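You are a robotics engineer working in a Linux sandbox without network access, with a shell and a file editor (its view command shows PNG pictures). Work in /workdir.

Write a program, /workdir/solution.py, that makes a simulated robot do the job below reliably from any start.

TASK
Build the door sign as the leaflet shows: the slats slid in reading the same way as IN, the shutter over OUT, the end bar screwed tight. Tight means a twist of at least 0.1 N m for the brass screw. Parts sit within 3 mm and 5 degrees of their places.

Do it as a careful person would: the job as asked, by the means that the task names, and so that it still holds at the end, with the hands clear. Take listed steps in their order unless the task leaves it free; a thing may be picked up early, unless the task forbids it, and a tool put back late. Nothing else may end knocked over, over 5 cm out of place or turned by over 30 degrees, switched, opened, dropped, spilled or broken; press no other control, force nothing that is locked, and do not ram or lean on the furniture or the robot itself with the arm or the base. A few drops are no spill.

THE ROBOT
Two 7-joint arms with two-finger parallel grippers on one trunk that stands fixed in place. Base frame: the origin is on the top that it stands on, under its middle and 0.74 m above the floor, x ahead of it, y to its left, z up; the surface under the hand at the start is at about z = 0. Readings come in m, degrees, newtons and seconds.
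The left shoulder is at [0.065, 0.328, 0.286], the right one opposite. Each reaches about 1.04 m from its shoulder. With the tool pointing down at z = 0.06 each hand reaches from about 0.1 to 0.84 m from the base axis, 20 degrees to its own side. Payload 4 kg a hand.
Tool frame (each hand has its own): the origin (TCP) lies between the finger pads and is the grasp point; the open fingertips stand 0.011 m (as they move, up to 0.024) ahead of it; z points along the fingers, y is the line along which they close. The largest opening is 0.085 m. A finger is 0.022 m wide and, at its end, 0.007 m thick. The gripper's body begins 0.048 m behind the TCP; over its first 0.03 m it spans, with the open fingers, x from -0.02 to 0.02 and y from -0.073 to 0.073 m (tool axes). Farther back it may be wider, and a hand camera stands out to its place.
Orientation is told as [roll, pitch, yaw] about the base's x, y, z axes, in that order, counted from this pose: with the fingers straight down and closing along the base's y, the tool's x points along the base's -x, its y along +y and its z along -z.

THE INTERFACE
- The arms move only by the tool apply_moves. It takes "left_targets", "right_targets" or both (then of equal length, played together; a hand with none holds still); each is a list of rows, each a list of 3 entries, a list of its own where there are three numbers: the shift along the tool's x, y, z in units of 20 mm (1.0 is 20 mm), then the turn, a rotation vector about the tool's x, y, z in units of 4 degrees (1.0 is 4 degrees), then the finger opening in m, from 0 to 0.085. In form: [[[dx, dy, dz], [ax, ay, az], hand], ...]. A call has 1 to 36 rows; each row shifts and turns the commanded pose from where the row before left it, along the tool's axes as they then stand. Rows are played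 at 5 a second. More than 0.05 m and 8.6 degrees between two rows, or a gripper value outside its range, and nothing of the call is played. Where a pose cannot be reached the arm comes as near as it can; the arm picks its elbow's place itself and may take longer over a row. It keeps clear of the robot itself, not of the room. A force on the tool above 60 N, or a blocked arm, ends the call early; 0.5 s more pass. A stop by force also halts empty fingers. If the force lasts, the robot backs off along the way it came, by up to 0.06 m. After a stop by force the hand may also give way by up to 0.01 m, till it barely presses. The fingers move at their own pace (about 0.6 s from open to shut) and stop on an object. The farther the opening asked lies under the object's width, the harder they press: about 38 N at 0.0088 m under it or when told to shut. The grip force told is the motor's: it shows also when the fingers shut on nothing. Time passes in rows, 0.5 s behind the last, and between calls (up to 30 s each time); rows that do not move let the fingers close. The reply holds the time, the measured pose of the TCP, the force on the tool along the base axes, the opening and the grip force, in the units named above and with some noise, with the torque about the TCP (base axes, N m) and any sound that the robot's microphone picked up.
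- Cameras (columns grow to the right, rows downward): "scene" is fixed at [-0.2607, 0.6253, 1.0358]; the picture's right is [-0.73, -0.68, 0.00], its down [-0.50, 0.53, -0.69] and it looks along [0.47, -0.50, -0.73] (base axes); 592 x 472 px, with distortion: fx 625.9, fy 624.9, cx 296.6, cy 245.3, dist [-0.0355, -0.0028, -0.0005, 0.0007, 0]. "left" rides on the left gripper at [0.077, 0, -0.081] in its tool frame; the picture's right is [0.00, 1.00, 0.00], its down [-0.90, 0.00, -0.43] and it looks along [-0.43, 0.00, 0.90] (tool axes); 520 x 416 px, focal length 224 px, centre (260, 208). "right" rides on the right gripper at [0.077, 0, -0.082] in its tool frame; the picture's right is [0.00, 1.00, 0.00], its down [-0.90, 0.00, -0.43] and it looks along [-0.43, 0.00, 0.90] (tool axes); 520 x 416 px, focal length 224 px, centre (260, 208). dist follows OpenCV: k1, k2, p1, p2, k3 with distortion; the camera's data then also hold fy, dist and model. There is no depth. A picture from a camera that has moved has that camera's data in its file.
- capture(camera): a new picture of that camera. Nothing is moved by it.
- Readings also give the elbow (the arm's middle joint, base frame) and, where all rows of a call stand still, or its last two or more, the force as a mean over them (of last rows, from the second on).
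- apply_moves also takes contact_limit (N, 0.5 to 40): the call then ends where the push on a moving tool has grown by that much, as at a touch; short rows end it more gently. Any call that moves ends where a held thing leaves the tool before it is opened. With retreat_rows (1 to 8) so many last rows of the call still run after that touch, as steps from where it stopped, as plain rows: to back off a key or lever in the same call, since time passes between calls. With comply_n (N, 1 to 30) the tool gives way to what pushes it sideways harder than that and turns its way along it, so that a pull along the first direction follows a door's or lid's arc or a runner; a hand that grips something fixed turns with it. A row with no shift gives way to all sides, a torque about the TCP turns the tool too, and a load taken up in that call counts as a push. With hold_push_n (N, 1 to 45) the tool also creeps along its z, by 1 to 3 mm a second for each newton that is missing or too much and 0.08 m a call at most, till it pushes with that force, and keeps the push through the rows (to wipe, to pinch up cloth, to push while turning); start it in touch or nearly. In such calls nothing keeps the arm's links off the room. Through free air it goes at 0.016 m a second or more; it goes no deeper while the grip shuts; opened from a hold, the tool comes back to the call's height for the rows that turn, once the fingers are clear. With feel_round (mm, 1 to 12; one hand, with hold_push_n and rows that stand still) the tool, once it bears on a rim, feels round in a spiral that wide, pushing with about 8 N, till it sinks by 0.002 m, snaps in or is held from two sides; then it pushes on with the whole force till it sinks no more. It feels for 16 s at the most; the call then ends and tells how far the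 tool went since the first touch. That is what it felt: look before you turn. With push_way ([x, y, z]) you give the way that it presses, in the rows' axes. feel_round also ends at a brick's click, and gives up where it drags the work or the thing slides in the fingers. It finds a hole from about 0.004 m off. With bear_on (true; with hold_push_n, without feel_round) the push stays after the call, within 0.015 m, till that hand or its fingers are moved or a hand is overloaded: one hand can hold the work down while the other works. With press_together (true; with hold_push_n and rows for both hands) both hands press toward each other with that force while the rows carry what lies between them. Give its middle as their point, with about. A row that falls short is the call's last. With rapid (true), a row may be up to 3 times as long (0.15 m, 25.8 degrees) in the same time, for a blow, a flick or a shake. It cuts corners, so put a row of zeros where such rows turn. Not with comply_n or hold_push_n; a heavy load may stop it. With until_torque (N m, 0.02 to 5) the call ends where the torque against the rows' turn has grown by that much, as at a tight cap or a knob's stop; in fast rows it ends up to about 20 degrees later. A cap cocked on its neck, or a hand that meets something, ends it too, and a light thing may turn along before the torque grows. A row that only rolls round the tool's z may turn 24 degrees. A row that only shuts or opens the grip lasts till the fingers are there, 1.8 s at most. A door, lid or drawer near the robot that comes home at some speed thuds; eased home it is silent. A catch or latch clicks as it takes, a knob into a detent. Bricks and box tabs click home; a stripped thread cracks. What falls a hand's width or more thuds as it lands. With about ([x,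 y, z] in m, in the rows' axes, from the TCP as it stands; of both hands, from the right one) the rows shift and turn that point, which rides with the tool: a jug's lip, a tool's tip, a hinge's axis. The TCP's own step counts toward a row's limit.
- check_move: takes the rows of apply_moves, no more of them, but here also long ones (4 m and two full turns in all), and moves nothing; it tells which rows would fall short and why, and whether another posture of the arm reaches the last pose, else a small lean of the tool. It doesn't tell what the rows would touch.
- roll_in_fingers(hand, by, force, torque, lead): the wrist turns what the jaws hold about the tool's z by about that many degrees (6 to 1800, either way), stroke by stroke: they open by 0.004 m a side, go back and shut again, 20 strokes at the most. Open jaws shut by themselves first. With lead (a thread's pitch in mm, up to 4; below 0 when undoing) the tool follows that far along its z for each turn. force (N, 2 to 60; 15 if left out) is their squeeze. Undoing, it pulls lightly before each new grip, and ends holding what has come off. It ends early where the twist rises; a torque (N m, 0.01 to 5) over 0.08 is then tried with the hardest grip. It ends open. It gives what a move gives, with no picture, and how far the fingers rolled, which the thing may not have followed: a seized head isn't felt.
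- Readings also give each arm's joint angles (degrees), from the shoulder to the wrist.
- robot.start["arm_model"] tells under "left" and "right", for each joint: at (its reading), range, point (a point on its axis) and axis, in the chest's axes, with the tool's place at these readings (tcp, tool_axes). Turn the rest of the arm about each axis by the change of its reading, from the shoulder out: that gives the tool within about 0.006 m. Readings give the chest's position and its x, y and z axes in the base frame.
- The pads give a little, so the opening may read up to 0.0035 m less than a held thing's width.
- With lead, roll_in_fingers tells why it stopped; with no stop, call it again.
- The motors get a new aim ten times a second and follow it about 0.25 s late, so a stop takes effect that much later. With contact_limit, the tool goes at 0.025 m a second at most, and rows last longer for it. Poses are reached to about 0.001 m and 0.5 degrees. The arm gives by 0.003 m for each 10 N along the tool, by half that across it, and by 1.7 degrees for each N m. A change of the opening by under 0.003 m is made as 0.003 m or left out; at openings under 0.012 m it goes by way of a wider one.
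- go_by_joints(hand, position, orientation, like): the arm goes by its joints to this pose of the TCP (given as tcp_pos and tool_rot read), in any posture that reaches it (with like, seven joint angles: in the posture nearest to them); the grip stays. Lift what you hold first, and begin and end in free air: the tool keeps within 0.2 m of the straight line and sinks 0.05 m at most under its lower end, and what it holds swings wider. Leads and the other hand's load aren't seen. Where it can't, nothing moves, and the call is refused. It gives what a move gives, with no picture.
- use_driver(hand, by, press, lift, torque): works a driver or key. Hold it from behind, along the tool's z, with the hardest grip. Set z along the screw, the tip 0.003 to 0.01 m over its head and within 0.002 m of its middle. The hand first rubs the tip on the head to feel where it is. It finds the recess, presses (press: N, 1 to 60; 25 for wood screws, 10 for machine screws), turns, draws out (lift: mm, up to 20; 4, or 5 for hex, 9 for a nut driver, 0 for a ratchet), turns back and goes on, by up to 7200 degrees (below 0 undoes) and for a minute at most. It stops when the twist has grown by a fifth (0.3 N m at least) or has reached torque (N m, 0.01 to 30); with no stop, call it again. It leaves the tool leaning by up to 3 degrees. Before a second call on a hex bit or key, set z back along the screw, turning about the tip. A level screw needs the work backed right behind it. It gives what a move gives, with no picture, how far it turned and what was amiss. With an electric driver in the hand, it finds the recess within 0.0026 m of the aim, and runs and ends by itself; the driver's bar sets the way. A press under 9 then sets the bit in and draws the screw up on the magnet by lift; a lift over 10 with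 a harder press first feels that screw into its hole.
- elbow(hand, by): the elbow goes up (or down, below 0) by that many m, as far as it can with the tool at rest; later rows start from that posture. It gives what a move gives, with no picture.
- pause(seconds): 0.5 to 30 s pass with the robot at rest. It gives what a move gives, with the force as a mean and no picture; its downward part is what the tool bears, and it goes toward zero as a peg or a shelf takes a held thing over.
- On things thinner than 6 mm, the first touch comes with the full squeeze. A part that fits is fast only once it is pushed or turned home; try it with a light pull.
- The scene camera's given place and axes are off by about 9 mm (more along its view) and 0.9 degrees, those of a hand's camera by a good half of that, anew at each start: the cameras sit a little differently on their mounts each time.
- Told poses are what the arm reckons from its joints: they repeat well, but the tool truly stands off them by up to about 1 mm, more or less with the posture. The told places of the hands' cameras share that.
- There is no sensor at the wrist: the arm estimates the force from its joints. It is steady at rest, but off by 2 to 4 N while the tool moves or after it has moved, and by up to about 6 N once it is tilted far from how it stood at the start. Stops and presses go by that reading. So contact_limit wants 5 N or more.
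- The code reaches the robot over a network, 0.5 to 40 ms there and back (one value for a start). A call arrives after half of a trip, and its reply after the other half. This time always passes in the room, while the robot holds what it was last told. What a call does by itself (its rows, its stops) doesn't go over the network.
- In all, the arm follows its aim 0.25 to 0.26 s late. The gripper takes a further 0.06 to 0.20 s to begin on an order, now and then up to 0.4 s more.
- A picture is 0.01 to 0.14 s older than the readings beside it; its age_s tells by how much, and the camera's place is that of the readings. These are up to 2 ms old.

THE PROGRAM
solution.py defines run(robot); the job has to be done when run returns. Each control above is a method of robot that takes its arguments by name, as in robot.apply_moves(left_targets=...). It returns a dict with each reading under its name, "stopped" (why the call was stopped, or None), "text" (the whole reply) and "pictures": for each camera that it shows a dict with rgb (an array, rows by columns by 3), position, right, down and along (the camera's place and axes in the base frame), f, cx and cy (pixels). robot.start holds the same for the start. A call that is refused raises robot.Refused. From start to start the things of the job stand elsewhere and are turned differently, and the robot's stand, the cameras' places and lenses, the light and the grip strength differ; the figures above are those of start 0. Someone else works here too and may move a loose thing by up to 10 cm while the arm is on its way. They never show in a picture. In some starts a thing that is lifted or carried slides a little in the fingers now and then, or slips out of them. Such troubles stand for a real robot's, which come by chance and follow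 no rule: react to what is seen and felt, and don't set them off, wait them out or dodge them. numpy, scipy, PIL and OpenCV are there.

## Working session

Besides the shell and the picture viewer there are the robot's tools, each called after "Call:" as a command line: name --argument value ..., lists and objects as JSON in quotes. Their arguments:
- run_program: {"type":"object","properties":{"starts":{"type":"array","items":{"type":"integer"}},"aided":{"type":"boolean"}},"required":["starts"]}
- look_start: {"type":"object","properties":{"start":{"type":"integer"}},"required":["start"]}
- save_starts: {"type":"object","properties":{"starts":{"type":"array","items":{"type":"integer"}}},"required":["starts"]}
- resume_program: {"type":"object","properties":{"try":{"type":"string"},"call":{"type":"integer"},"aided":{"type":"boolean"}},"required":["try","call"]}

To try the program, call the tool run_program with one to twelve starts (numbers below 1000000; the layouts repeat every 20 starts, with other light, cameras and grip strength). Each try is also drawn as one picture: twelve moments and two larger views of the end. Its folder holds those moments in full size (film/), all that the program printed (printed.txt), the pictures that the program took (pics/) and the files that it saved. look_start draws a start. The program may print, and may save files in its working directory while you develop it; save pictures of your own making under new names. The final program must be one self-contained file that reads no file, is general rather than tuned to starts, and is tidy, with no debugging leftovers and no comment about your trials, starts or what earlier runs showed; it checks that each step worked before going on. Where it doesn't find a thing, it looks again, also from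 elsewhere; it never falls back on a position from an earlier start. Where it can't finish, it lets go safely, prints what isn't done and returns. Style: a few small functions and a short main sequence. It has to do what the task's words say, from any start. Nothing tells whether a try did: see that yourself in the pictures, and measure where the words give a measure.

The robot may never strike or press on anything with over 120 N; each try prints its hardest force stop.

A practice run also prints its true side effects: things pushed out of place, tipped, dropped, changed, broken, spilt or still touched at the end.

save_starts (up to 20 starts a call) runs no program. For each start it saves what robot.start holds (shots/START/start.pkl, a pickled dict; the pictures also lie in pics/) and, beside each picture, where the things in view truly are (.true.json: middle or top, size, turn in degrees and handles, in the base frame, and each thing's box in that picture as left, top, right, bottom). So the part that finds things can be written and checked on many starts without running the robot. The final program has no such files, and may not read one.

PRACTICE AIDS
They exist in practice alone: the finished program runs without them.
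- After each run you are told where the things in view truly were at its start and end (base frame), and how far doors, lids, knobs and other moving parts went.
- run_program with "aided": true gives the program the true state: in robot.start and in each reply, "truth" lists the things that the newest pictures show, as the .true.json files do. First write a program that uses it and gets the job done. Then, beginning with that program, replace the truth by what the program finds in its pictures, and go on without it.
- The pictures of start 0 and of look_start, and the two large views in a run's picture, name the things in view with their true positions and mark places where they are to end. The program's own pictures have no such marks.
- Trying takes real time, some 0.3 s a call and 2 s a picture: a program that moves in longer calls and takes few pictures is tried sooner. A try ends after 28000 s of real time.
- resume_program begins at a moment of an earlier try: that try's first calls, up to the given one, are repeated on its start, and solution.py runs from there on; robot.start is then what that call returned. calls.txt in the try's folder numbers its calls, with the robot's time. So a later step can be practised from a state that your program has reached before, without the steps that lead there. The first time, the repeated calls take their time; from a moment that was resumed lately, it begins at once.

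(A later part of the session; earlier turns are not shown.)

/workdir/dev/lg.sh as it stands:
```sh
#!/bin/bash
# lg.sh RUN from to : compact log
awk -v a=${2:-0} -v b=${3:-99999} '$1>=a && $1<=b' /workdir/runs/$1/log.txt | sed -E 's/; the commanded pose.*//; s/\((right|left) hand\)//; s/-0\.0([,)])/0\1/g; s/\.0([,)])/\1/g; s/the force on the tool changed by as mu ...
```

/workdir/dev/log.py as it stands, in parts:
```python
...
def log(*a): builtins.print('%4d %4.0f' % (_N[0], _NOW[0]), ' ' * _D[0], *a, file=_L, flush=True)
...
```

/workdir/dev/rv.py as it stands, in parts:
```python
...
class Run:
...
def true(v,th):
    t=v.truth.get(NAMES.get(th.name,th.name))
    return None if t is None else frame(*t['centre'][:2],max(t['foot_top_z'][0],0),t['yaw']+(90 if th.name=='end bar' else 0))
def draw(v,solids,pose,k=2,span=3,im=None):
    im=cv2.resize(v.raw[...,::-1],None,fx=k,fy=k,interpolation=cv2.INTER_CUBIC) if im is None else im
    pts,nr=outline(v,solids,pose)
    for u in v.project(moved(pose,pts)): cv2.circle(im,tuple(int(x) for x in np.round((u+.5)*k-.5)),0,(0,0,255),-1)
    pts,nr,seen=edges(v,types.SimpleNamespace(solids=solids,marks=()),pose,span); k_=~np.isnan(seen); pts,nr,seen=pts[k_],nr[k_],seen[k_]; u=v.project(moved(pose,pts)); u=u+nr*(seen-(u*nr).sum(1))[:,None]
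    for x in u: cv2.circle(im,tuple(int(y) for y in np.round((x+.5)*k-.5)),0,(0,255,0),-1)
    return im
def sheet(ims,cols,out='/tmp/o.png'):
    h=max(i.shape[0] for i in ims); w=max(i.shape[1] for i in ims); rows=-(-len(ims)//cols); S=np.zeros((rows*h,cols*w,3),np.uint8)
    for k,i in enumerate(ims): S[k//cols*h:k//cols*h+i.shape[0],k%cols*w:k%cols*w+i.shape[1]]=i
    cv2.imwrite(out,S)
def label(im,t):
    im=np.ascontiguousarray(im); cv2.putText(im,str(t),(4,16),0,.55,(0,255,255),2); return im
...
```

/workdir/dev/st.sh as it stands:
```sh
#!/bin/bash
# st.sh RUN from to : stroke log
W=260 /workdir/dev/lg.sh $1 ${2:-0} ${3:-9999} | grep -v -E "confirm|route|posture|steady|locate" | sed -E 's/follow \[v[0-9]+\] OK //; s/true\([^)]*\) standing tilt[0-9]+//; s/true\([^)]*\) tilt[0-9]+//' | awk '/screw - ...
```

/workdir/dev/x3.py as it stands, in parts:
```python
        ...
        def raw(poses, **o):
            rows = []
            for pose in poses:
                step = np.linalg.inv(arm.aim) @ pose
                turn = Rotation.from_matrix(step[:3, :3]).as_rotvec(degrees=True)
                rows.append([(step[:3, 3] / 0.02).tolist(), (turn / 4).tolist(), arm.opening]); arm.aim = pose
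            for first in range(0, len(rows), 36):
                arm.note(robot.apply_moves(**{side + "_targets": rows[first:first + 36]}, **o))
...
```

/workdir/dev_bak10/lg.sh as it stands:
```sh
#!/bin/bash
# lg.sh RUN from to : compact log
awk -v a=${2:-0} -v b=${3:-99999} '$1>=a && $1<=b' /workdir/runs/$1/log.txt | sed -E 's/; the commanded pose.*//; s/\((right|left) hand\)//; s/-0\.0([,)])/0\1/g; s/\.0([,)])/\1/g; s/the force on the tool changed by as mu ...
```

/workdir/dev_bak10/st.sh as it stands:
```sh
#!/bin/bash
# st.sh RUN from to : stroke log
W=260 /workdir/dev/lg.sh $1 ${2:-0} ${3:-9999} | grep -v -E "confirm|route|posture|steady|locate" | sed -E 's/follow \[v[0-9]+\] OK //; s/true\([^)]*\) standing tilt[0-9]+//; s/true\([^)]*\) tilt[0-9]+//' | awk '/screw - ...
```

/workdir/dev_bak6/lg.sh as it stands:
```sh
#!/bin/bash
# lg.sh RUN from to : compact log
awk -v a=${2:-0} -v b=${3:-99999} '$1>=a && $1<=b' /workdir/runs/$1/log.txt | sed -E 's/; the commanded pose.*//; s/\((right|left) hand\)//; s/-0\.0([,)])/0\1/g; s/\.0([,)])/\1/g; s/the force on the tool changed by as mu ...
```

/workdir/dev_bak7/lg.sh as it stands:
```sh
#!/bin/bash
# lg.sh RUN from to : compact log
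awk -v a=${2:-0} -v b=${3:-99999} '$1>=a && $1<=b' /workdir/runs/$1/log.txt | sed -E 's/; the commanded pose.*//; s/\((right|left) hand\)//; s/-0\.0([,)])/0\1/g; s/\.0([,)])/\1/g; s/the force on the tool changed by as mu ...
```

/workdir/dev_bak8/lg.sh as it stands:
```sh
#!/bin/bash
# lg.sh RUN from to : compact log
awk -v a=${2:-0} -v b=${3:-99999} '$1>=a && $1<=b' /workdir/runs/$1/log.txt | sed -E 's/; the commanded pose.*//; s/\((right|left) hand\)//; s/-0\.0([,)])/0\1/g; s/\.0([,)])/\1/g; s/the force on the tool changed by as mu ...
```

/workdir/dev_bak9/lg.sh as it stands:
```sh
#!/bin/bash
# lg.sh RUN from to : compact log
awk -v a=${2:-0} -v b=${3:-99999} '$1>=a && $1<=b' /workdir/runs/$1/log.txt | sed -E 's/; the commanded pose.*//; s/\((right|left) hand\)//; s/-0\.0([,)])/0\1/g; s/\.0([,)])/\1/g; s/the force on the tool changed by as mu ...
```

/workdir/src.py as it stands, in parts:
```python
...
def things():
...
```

```bash
cd /workdir; cat > dev/sum.sh <<'E'
#!/bin/bash
# sum.sh PREFIX : event counts per run
for r in /workdir/runs/$1*; do f=$r/log.txt; printf "%s calls %s" $(basename $r) $(tail -1 $f | awk '{print $1}'); for k in "left the tool" " find  " " shift  " " shove  " "roll_over  " "turn_over  " "lift_out  " " start_in_track  " " stroke  " " drive  " "put_aside" "steady .*False" "close_on .*False" " elbow " " ! "; do printf " | %s %s" "$(echo $k | cut -c1-8)" $(grep -c -E "$k" $f); done; echo; done
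E
chmod +x dev/sum.sh; dev/sum.sh 064; grep -h " ! " runs/064*/log.txt | grep -v "left the tool" | cut -c1-230 | head -40
```

```text
064_start100 calls 682 | left the 2 | find 10 | shift 11 | shove 0 | roll_ove 0 | turn_ove 0 | lift_out 0 | start_in 3 | stroke 1 | drive 1 | put_asid 2 | steady . 2 | close_on 0 | elbow 18 | ! 3
064_start101 calls 480 | left the 0 | find 1 | shift 4 | shove 0 | roll_ove 0 | turn_ove 0 | lift_out 0 | start_in 3 | stroke 1 | drive 1 | put_asid 0 | steady . 0 | close_on 1 | elbow 4 | ! 1
064_start102 calls 616 | left the 0 | find 1 | shift 4 | shove 0 | roll_ove 0 | turn_ove 0 | lift_out 0 | start_in 3 | stroke 2 | drive 1 | put_asid 0 | steady . 0 | close_on 0 | elbow 17 | ! 2
064_start106 calls 951 | left the 6 | find 11 | shift 5 | shove 0 | roll_ove 2 | turn_ove 0 | lift_out 1 | start_in 3 | stroke 3 | drive 1 | put_asid 2 | steady . 1 | close_on 5 | elbow 20 | ! 6
064_start107 calls 729 | left the 0 | find 7 | shift 10 | shove 0 | roll_ove 0 | turn_ove 0 | lift_out 0 | start_in 3 | stroke 1 | drive 1 | put_asid 0 | steady . 0 | close_on 0 | elbow 12 | ! 0
064_start109 calls 571 | left the 2 | find 2 | shift 4 | shove 0 | roll_ove 0 | turn_ove 0 | lift_out 0 | start_in 3 | stroke 1 | drive 1 | put_asid 0 | steady . 0 | close_on 0 | elbow 15 | ! 2
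064_start110 calls 629 | left the 0 | find 0 | shift 4 | shove 0 | roll_ove 0 | turn_ove 0 | lift_out 0 | start_in 3 | stroke 3 | drive 1 | put_asid 1 | steady . 1 | close_on 0 | elbow 11 | ! 0
064_start114 calls 525 | left the 0 | find 0 | shift 4 | shove 0 | roll_ove 0 | turn_ove 0 | lift_out 0 | start_in 3 | stroke 1 | drive 1 | put_asid 0 | steady . 0 | close_on 0 | elbow 16 | ! 0
064_start115 calls 535 | left the 0 | find 1 | shift 3 | shove 0 | roll_ove 0 | turn_ove 0 | lift_out 0 | start_in 3 | stroke 2 | drive 1 | put_asid 0 | steady . 0 | close_on 1 | elbow 7 | ! 0
064_start116 calls 741 | left the 0 | find 0 | shift 3 | shove 0 | roll_ove 0 | turn_ove 0 | lift_out 0 | start_in 3 | stroke 4 | drive 3 | put_asid 2 | steady . 0 | close_on 0 | elbow 9 | ! 0
064_start118 calls 778 | left the 5 | find 4 | shift 6 | shove 0 | roll_ove 0 | turn_ove 0 | lift_out 0 | start_in 4 | stroke 4 | drive 1 | put_asid 2 | steady . 2 | close_on 0 | elbow 13 | ! 5
064_start119 calls 516 | left the 0 | find 0 | shift 3 | shove 0 | roll_ove 0 | turn_ove 0 | lift_out 0 | start_in 3 | stroke 1 | drive 1 | put_asid 0 | steady . 0 | close_on 0 | elbow 13 | ! 0
 682 1145  ! r wanted (60.0,-505.0,220.0,-180.0) at (55.7,-503.7,216.4,179.7) w85.2 None [-55, -15, 28, 136, 8, 58, -102]
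 186  304       ! r wanted (325.0,-423.3,36.2,44.5) at (324.4,-423.6,39.3,44.4) w0.0 stopped in row 1 (right hand): the force on the tool passed its limit at 60 N (the readings are from after the stop); the commanded pose is now t
 264  435     ! r wanted (-4.7,-57.6,220.0,13.4) at (1.9,-86.0,218.3,13.5) w85.1 None [93, -1, -10, 125, 0, 56, -89]
 454  887     ! r wanted (412.2,212.4,108.4,150.0 p55) at (369.6,149.2,147.6,90.5 p36) w60.0 stopped in row 5 (right hand): the arm was blocked (upper arm on something outside); the commanded pose is now the measured one 
```

```bash
cd /workdir; W=200 dev/lg.sh 064_start100 546 566 | head -20; sed -n 183,189p runs/064_start101/calls.txt; cd dev; python3 - <<'E'
from rv import *
ims=[]
R=Run('064_start100'); v=R[549]; th=things()[6]
ims.append(label(draw(v,th.solids,true(v,th),k=1.5),'100:549'))
R=Run('064_start101')
for n in (184,193):
    v=R[n]; ims.append(label(cv2.resize(v.raw[...,::-1],None,fx=1.5,fy=1.5),'101:%d'%n))
sheet(ims,2)
E
```

```text
546 948 follow [v546] OK s0.99 (218.5,94.1,0,-95.1) true(0.1,-0.5,12,0.1) tilt0
546 948 inspect -0.0203 -0.03575 -> v546 na(-20.2,35.4,22,0) ho(-20,-0.7,22,0) sh(-60.1,-36.4,27,0) en(70.3,-0.9,18,-90) sc(70.3,-0.9,17,25)
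546 948 put_back screwdriver
546 948 shift screwdriver [(221.6,290.8,0,-155.8)] -> [0.9486,R,(-40.6,0,26.7,0.0 p-20),(221.6,290.8,0,-155.8)] 
546 948 pick R screwdriver (-40.6,0,26.7,0.0 p-20)
549 952 locate [v549] screwdriver [0.238, 0.271] 0.13 NO (237.7,271.2,0,151.5) true(1.3,1,15,-0.5) tilt0
549 952 find screwdriver
560 965 follow [v553,v557,v560] OK s0.92 (218.3,94.2,0,-95.1) true(0.2,-0.3,12,0.1) tilt0
560 965 locate [v553,v557,v560] screwdriver [0.238, 0.271] 0.25 0.22 True OK (237.5,270.7,0,151) true(1.4,0.5,15,0) tilt0
560 965 pick NO 
560 965 shift screwdriver [(221.6,290.8,0,-155.8)] -> [0.9486,R,(-40.6,0,26.7,0.0 p-20),(221.6,290.8,0,-155.8)] 
560 965 pick R screwdriver (-40.6,0,26.7,0.0 p-20)
565 975 locate [v565] screwdriver [0.237, 0.271] 0.13 NO (237.5,270.7,0,151) true(1.4,0.5,15,0) tilt0
565 975 find screwdriver
183 300.6 s apply_moves
184 300.7 s capture
185 302.7 s apply_moves
186 303.7 s apply_moves
187 304.9 s apply_moves
188 306.4 s apply_moves
189 307.1 s go_by_joints
```

View /tmp/o.png

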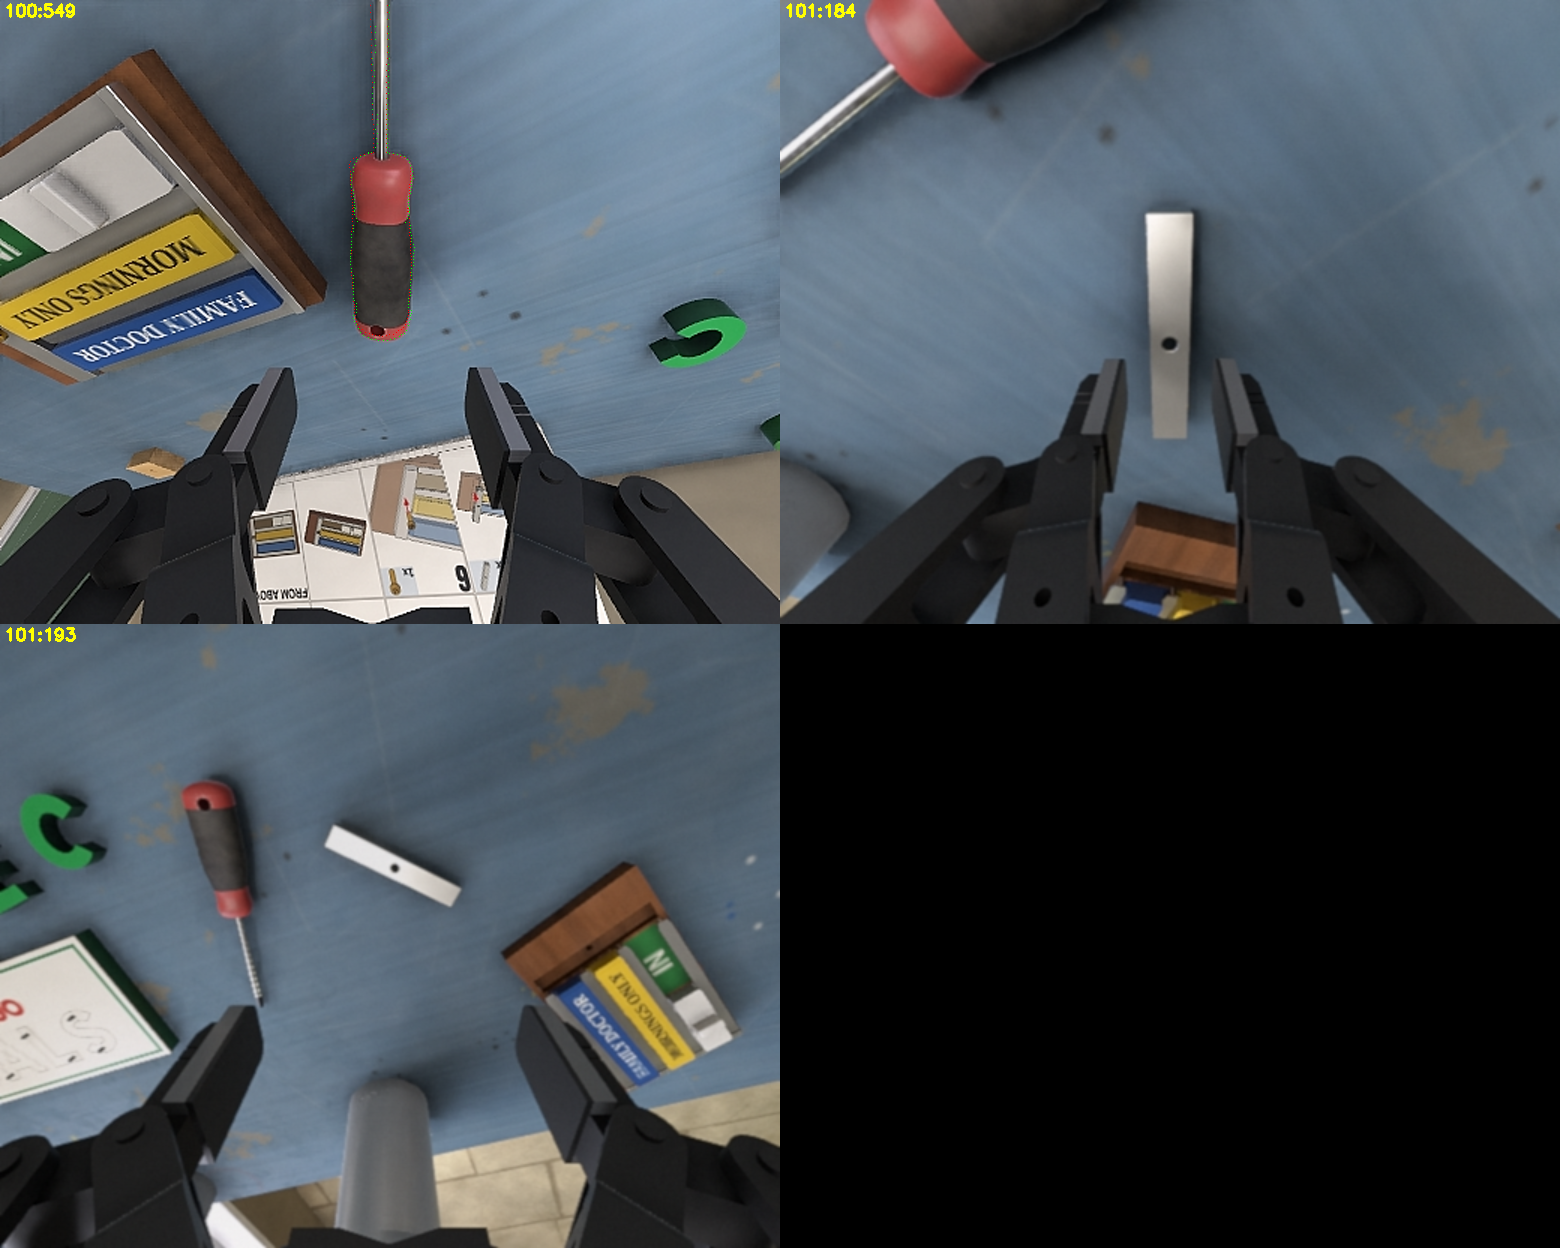

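```bash
cd /workdir; n=$(grep " set_bar" runs/064_start106/log.txt | head -1 | awk '{print $1}'); W=190 dev/lg.sh 064_start106 $n 760 | grep -v -E "confirm|hole v|follow|gauge|route|elbow|posture|bring|carry|lower_bar|pick (OK|NO)" | head -110
```

```text
253 392 inspect -0.0203 -0.03575 -> v253 na(-20.7,36.1,22,0) ho(-20.2,0,22,0) sh(-60.3,-36,27,-180)
253 392 set_bar end bar
253 392 pick R end bar (0,0,36.2,0)
255 394 locate [v255] end bar [0.421, -0.001] 0.13 OK (421.6,0.7,0,96.4) true(-1.7,0.7,8,-179.4) tilt0
260 399 close_on R end bar (0,0,36.2,0) OK w16.8 f19.9
262 402 ! r wanted (293,18,61.5,32.8) at (351.7,15.1,60.1,63) w0.0 stopped in row 5 : the held thing left the tool
263 403 find end bar
275 414 locate [v267,v271,v275] end bar [0.352, 0.015] 0.25 0.22 True OK (423.4,-1.3,0,76.2) true(-1,1.2,9,179.8) tilt90
275 414 pick R end bar (0,0,36.2,0)
279 422 locate [v279] end bar [0.423, -0.001] 0.13 OK (422.6,-2.1,0,76.2) true(0,0.6,9,179.8) tilt90
284 426 close_on R end bar (0,0,36.2,0) OK w15.9 f19.6
287 430 steady R v287 OK [[0.25, 0.94], [-1.75, 0.32], [-7, 0.47], [-5.25, 0.15], [0.25, 0.95]] true(1.3,-0.7,8.3,-128.1) tilt 90
287 430 roll_over R end bar
294 446 find end bar
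304 455 locate [v297,v301,v304] end bar [0.245, -0.116] 0.25 0.22 True OK (252.5,-124,0,30.1) true(-1.5,-1.5,9,179.9) tilt90
304 455 pick L end bar (0,0,36.2,0)
318 480 locate [v318] end bar [0.253, -0.124] 0.13 OK (251.4,-125.4,0,30) true(0.2,-0.9,9,180) tilt90
323 485 close_on L end bar (0,0,36.2,0) OK w15.9 f19.7
324 486 ! l wanted (251.1,-125.5,62,30.1) at (251.3,-125.4,62.4,29.9) w0.0 stopped in row 5 : the held thing left the tool
325 487 find end bar
338 501 locate [v330,v334,v338] end bar [0.251, -0.125] 0.25 0.22 True OK (268.8,-150.4,0,29.8) true(-1.5,-1,8,0.2) tilt180
338 501 pick L end bar (0,0,36.2,180)
344 512 locate [v344] end bar [0.269, -0.15] 0.13 OK (267.4,-151.7,0,29.8) true(0.4,-0.6,8,0.2) tilt180
349 518 ! l wanted (266.6,-151.9,36.2,-150.3) at (267.3,-152.2,38.9,-150.3) w0.0 stopped in row 2 : the held thing left the tool
350 519 close_on L end bar (0,0,36.2,180) NO w30.9 f0.0
351 521 find end bar
364 535 locate [v356,v360,v364] end bar [0.267, -0.152] 0.25 0.22 True OK (270,-152.1,0,29.6) true(-1.8,-1.1,8,-0.6) tilt180
364 535 pick L end bar (0,0,36.2,0)
366 538 locate [v366] end bar [0.27, -0.152] 0.13 OK (271.3,-152.1,0,29.6) true(-2.9,-0.5,8,-0.6) tilt180
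371 543 close_on L end bar (0,0,36.2,0) OK w16.8 f19.6
373 546 ! l wanted (291.1,20.4,61.8,32.5) at (289.3,-64.8,61.4,30.9) w0.0 stopped in row 5 : the held thing left the tool
374 548 find end bar
387 561 locate [v379,v383,v387] end bar [0.289, -0.065] 0.25 0.22 True OK (310.2,-151.8,0,30.8) true(-1.6,-0.4,8,0.2) tilt180
387 561 pick L end bar (0,0,36.2,0)
389 566 locate [v389] end bar [0.31, -0.152] 0.13 OK (311,-151.6,0,31) true(-2.4,-0.2,8,0) tilt180
396 575 close_on L end bar (0,0,36.2,0) NO w30.9 f0.1
397 577 find end bar
410 591 locate [v402,v406,v410] end bar [0.312, -0.151] 0.25 0.22 True OK (308.6,-149.9,0,31.2) true(-1.8,-3.7,8,-0.2) tilt180
410 591 pick L end bar (0,0,36.2,0)
412 595 locate [v412] end bar [0.309, -0.15] 0.13 OK (310,-149.8,0,31.1) true(-3,-3.1,8,-0.1) tilt180
417 599 close_on L end bar (0,0,36.2,0) OK w15.9 f19.4
420 603 steady L v420 OK [[0, 0.93], [-2.25, 0.1], [-0.25, 0.96], [5, 0.09], [0, 0.91]] true(-3.4,-0.7,7.8,-0.1) tilt 180
426 611 inspect 0.07 0 -> v426 na(-20.7,36.1,22,0) ho(-20.2,0,22,0) sh(-60.3,-36,27,-180) en(69.3,0.3,21,90)
426 611 feel 0.04
429 616 touch l [-0.1, 0, 8.2] tip 30.2 w0.0
430 617 feel -> 0.03018 
430 617 lift_out end bar
435 624 put_aside end bar
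435 624 lay L (393.6,93.5,0,-60)
442 635 pick L end bar (0,0,36.2,0)
444 636 locate [v444] end bar [0.394, 0.094] 0.13 OK (393.6,94.5,0,-60.4) true(0.1,-0.8,8,0.4) tilt180
449 642 close_on L end bar (0,0,36.2,0) OK w15.6 f19.6
450 643 ! l wanted (393.8,93.8,63,-60.2) at (393.5,94.4,63.4,-60.1) w0.0 stopped in row 5 : the held thing left the tool
451 644 find end bar
463 656 locate [v455,v459,v463] end bar [0.393, 0.094] 0.25 0.22 True OK (399.4,99.3,0,-60.5) true(2.3,-0.6,9,179.5) tilt90
463 656 pick L end bar (0,0,36.2,0)
467 664 locate [v467] end bar [0.399, 0.099] 0.13 OK (399.9,99.6,0,-60.6) true(2.3,-1.2,9,179.6) tilt90
472 669 close_on L end bar (0,0,36.2,0) OK w15.9 f19.6
477 676 steady L v477 OK [[-0.5, 0.95], [-7, 0.19], [6, 0.17], [8, 0.33], [1, 0.95]] true(2.6,1,8.7,14.5) tilt 90
477 676 roll_over L end bar
484 691 find end bar
495 702 locate [v487,v491,v495] end bar [0.181, -0.089] 0.25 0.22 True OK (189.1,-90.9,0,-90) true(1.1,-0.1,8,-180) tilt0
495 702 pick L end bar (0,0,36.2,0)
499 710 locate [v499] end bar [0.189, -0.091] 0.13 OK (189.8,-92.5,0,-90.1) true(-0.5,-0.8,8,-179.9) tilt0
505 718 close_on L end bar (0,0,36.2,0) NO w30.9 f0.0
506 719 find end bar
518 730 locate [v510,v514,v518] end bar [0.19, -0.093] 0.25 0.22 True OK (186.5,-91.2,0,-90) true(0.8,0.5,8,-180) tilt0
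518 730 pick L end bar (0,0,36.2,0)
522 739 locate [v522] end bar [0.186, -0.091] 0.13 OK (187.4,-92.4,0,-90.1) true(-0.4,-0.4,8,-179.9) tilt0
526 745 ! l wanted (187.4,-93.3,36.2,-90.1) at (187.1,-93.3,39.2,-90) w0.0 stopped in row 1 : the held thing left the tool
527 746 close_on L end bar (0,0,36.2,0) NO w30.9 f0.0
528 748 find end bar
540 759 locate [v532,v536,v540] end bar [0.187, -0.093] 0.25 0.22 True OK (205.7,-92,0,-89.8) true(2,-0.7,8,179.8) tilt0
540 759 pick L end bar (0,0,36.2,0)
544 768 locate [v544] end bar [0.206, -0.092] 0.13 OK (206.1,-93.8,0,-89.7) true(0.2,-1.1,8,179.7) tilt0
549 772 close_on L end bar (0,0,36.2,0) OK w16.8 f19.6
553 778 steady L v553 OK [[-0.25, 0.97], [5, 0.08], [-0.25, 0.91], [-6, 0.11], [0.5, 0.81]] true(-2.1,1.3,8,-179.9) tilt 0
562 792 inspect 0.07 0 -> v562 na(-20.7,36.1,22,0) ho(-20.2,0,22,0) sh(-60.3,-36,27,-180) en(69.3,0.3,18,90)
562 792 feel 0.04
567 800 feel -> 0.02518 
567 800 stand_screw screw
567 800 pick R screw (-11.5,0,25,0.0 p50)
586 833 locate [v586] screw [0.472, -0.138] 0.13 OK (496.8,-166.8,0,123.8) true(-0.7,1.3,4,-62.8) tilt82
586 833 pick R screw (-11.5,0,25,0.0 p50)
588 834 locate [v588] screw [0.497, -0.167] 0.13 OK (496.3,-165.7,0,124.1) true(-1.9,1.5,4,-63.1) tilt82
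593 839 close_on R screw (-11.5,0,25,0.0 p50) OK w10.8 f19.6
597 845 steady R v597 OK [24.2,22.8][[6.25, 0.58], [0.5, 0.73], [0.5, 0.82], [-1.75, 0.53], [-1.25, 0.76]] true(11.2,1.3,5,-22.6 p48) tilt 31
600 850 touch r [-0.3, 0.3, 7.8] tip 39.0 w10.5
603 853 touch r [0.4, 0, 7.9] tip 39.1 w10.5
611 862 inspect 0.07 0 -> v611 na(-20.7,36.1,22,0) ho(-20.2,0,22,0) sh(-60.3,-36,27,-180) en(69.3,0.3,18,90) sc(69.3,0.3,22,-166)
611 862 feel 0.04
615 869 touch r [0.3, -0.2, 13.7] tip 35.7 w0.0
616 870 feel -> 0.03568 
616 870 roll_down 
623 882 touch r [0.1, -0.2, 3.6] tip 26.6 w20.1
631 902 roll 180.0 xyz [0.2816, 0.0348, 0.0532] q7 -70.1 
638 922 roll 180.0 xyz [0.2822, 0.0346, 0.0529] q7 -64.9 
644 941 roll 180.0 xyz [0.2826, 0.035, 0.0515] q7 -73.3 
651 960 roll 180.0 xyz [0.2831, 0.0344, 0.0535] q7 -69.6 
658 980 roll 180.0 xyz [0.282, 0.0343, 0.0527] q7 -62.6 
664 999 roll 180.0 xyz [0.2819, 0.0345, 0.0517] q7 -71.8 
671 1018 roll 180.0 xyz [0.2813, 0.0354, 0.0539] q7 -67.7 
677 1036 roll 180.0 xyz [0.2818, 0.0352, 0.0521] q7 -73.9 
684 1066 roll 180.0 xyz [0.2817, 0.0354, 0.0529] q7 -71.2 
691 1085 roll 180.0 xyz [0.2817, 0.035, 0.0519] q7 -64.4 
697 1133 roll 118.0 xyz [0.2803, 0.0351, 0.0519] q7 26.6 the twist at the wrist rose to the torque asked for
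700 1138 roll 0.0 xyz [0.2817, 0.0349, 0.0544] q7 64.2 the grip shut on nothing
703 1142 roll 0.0 xyz [0.2823, 0.0344, 0.0545] q7 64.7 the grip shut on nothing
707 1146 inspect 0.07 0 -> v707 na(-19.8,35.5,22,0) ho(-20.2,0,22,0) sh(-60.3,-36,27,-180) en(69.6,-1.1,18,90) sc(70.2,-0.3,17,46)
707 1146 tighten screwdriver
```

```bash
cd /workdir; n=$(grep " roll_down" runs/064_start116/log.txt | head -1 | awk '{print $1}'); dev/st.sh 064_start116 $n | grep -v -E "elbow|carry|bring|gauge_tip R|touch" | cut -c1-150 | head -70; for r in runs/064_*; do echo $r; n=$(grep " tighten" $r/log.txt | head -1 | awk '{print $1}'); dev/st.sh $(basename $r) $n | grep -E "^-?[0-9]+/" | awk 'NF>1'; done
```

```text
274 439 feel -> 0.03518 
274 439 roll_down 
284 462 roll 180.0 xyz [0.2587, 0.1433, 0.0528] q7 56.6 
290 488 roll 180.0 xyz [0.2577, 0.1436, 0.0512] q7 36.0 
295 504 roll 180.0 xyz [0.2587, 0.1437, 0.0539] q7 50.6 
301 522 roll 180.0 xyz [0.2592, 0.144, 0.0529] q7 49.4 
307 539 roll 180.0 xyz [0.2584, 0.1436, 0.0517] q7 48.8 
313 556 roll 180.0 xyz [0.259, 0.144, 0.0535] q7 49.4 
319 573 roll 180.0 xyz [0.2588, 0.144, 0.0528] q7 48.5 
325 591 roll 180.0 xyz [0.2592, 0.1439, 0.0521] q7 48.0 
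331 601 roll 0.0 xyz [0.2597, 0.1435, 0.0551] q7 -64.5 the grip shut on nothing
334 612 roll 180.0 xyz [0.2589, 0.144, 0.0529] q7 47.8 
340 656 roll 180.0 xyz [0.2581, 0.1438, 0.0511] q7 47.5 
346 695 roll 83.0 xyz [0.2587, 0.1439, 0.0515] q7 -50.6 the twist at the wrist rose to the torque asked for
349 720 roll 3.0 xyz [0.2594, 0.1438, 0.0511] q7 -59.7 the twist at the wrist rose to the torque asked for
356 730 s0.85 (197.3,109.6,0,28.8) 
356 730 inspect 0.07 0 -> v356 na(-19.9,36.2,22,0) ho(-18.4,-0.1,21,0) sh(-59.7,-35.5,27,-180) en(70.7,-0.3,18,-90) sc(70.7,-0.3,17,76)
356 730 tighten screwdriver
356 730 shift screwdriver [800] -> [1.557,L,(-49.4,0,26.7,180.0 p-20),(197.3,-190.4,0,180)] 
356 730 pick L screwdriver (-49.4,0,26.7,180.0 p-20)
365 742 close_on L screwdriver (-49.4,0,26.7,180.0 p-20) OK w33.2 f39.9
365 742 pick OK 
365 742 lay L (197.3,-190.4,0,180)
375 759 pick L screwdriver (-78.6,0,23.4,0.0 p55)
386 775 close_on L screwdriver (-78.6,0,23.4,0.0 p55) OK w33.6 f39.6
386 775 pick OK 
391 782 drive L (139.4,31.4,102,-87.0 p-87)
391 782 gauge_tip L (139.4,31.4,102,-87.0 p-87)
396 789 hole v396 [0.35, -0.338]
396 789 gauge_tip OK 
399 791 hole v399 [-4.855, -0.9]
76/41 
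399 791 stroke L (259.6,141.3,0,-106.2)
76/29 76/29 76/29 76/29 76/29 76/29 76/29 76/29 76/29 76/29 76/30 76/30 
439 836 stroke NO 
439 836 gauge_tip L (139.4,31.4,102,-87.0 p-87)
444 845 hole v444 [-0.263, -0.228]
444 845 gauge_tip OK 
447 848 hole v447 [0.971, 1.231]
76/41 
447 848 stroke L (259.6,141.7,0,-106)
76/28 76/28 76/27 76/27 69/27 62/27 54/27 
467 870 stroke OK 
467 870 drive OK 
467 870 lay L (196.5,-191.3,0,179.4)
481 890 s0.81 (152.7,85.7,0,28.6) 
481 890 inspect 0.07 0 -> v481 na(-19.9,36.2,22,0) ho(-19.2,0.4,22,0) sh(-60.6,-35,27,-180) en(69.8,0.2,18,-90) sc(69.4,-0.7,17,54)
481 890 feel 0.037
486 898 feel -> 0.02698 
486 898 pick L screwdriver (-78.6,0,23.4,0.0 p55)
497 911 close_on L screwdriver (-78.6,0,23.4,0.0 p55) OK w33.2 f39.5
497 911 pick OK 
503 920 put_aside screwdriver
503 920 lay L (194.6,-191.5,0,180)
516 940 s0.88 (197.6,109.9,0,28.6) 
516 940 inspect 0.07 0 -> v516 na(-19.9,36.2,22,0) ho(-19.2,0.4,22,0) sh(-60.6,-35,27,-180) en(69.8,0.2,18,-90) sc(69.4,-0.7,17,54)
516 940 clear_lane 
516 940 pick L screwdriver (-78.6,0,23.4,0.0 p55)
524 950 close_on L screwdriver (-78.6,0,23.4,0.0 p55) OK w33.6 f39.7
524 950 pick OK 
529 958 drive L (139.4,31.4,102,-87.0 p-87)
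529 958 gauge_tip L (139.4,31.4,102,-87.0 p-87)
534 965 hole v534 [-0.01, -0.268]
534 965 gauge_tip OK 
537 968 hole v537 [-4.912, -1.05]
54/42 
537 968 stroke L (259.9,140.9,0,-106.4)
54/27 54/28 54/28 54/28 54/27 54/27 52/27 46/27 44/27 
568 1004 stroke OK 
568 1004 drive OK 
runs/064_start100
42/27 35/27 27/27 25/27 
runs/064_start101
101/27 101/26 101/26 94/26 87/27 79/27 75/26 73/26 
runs/064_start102
-50/27 -50/27 -50/27 -50/27 -50/27 -50/27 -50/28 -50/28 -50/27 -50/27 -54/27 -61/27 
-64/26 -70/26 -71/26 
runs/064_start106
46/29 46/29 46/29 46/29 46/30 46/30 46/30 46/30 46/29 46/30 46/30 46/30 
46/30 46/30 46/30 46/30 46/30 46/30 46/30 46/30 46/30 46/30 46/30 46/30 
46/28 46/28 46/28 46/28 46/27 47/27 44/27 36/27 28/27 21/27 14/26 13/26 
runs/064_start107
12/27 12/28 12/27 13/27 11/27 3/27 -5/27 -13/27 -13/27 
runs/064_start109
-74/27 -74/27 -74/27 -74/27 -74/28 -74/28 -74/28 -74/27 -74/27 -81/27 -88/27 
runs/064_start110
106/30 106/30 106/30 106/29 106/29 106/29 106/28 106/28 106/27 106/27 105/26 99/27 
99/29 99/29 99/29 99/29 99/29 99/29 99/29 99/29 99/29 99/29 99/29 99/29 
94/27 86/27 
runs/064_start114
130/27 122/27 115/27 111/27 105/27 
runs/064_start115
158/28 158/28 158/28 158/28 162/27 156/27 150/27 143/27 139/27 132/27 124/27 117/27 
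114/27 107/27 102/27 101/27 
runs/064_start116
76/29 76/29 76/29 76/29 76/29 76/29 76/29 76/29 76/29 76/29 76/30 76/30 
76/28 76/28 76/27 76/27 69/27 62/27 54/27 
54/27 54/28 54/28 54/28 54/27 54/27 52/27 46/27 44/27 
44/28 44/28 44/27 44/27 44/28 44/28 44/28 44/28 44/27 44/27 42/27 
runs/064_start118
-169/28 -169/28 -169/28 -169/28 -169/28 -166/27 -174/27 178/27 170/27 162/27 154/27 146/27 
144/27 136/27 128/27 120/27 112/27 104/27 96/27 88/27 80/27 72/27 66/27 62/27 
61/27 56/27 
57/27 56/27 49/27 41/27 
runs/064_start119
-79/27 -79/27 -79/27 -79/28 -79/27 -79/27 -83/27 -91/27 -99/27 -107/27 
```

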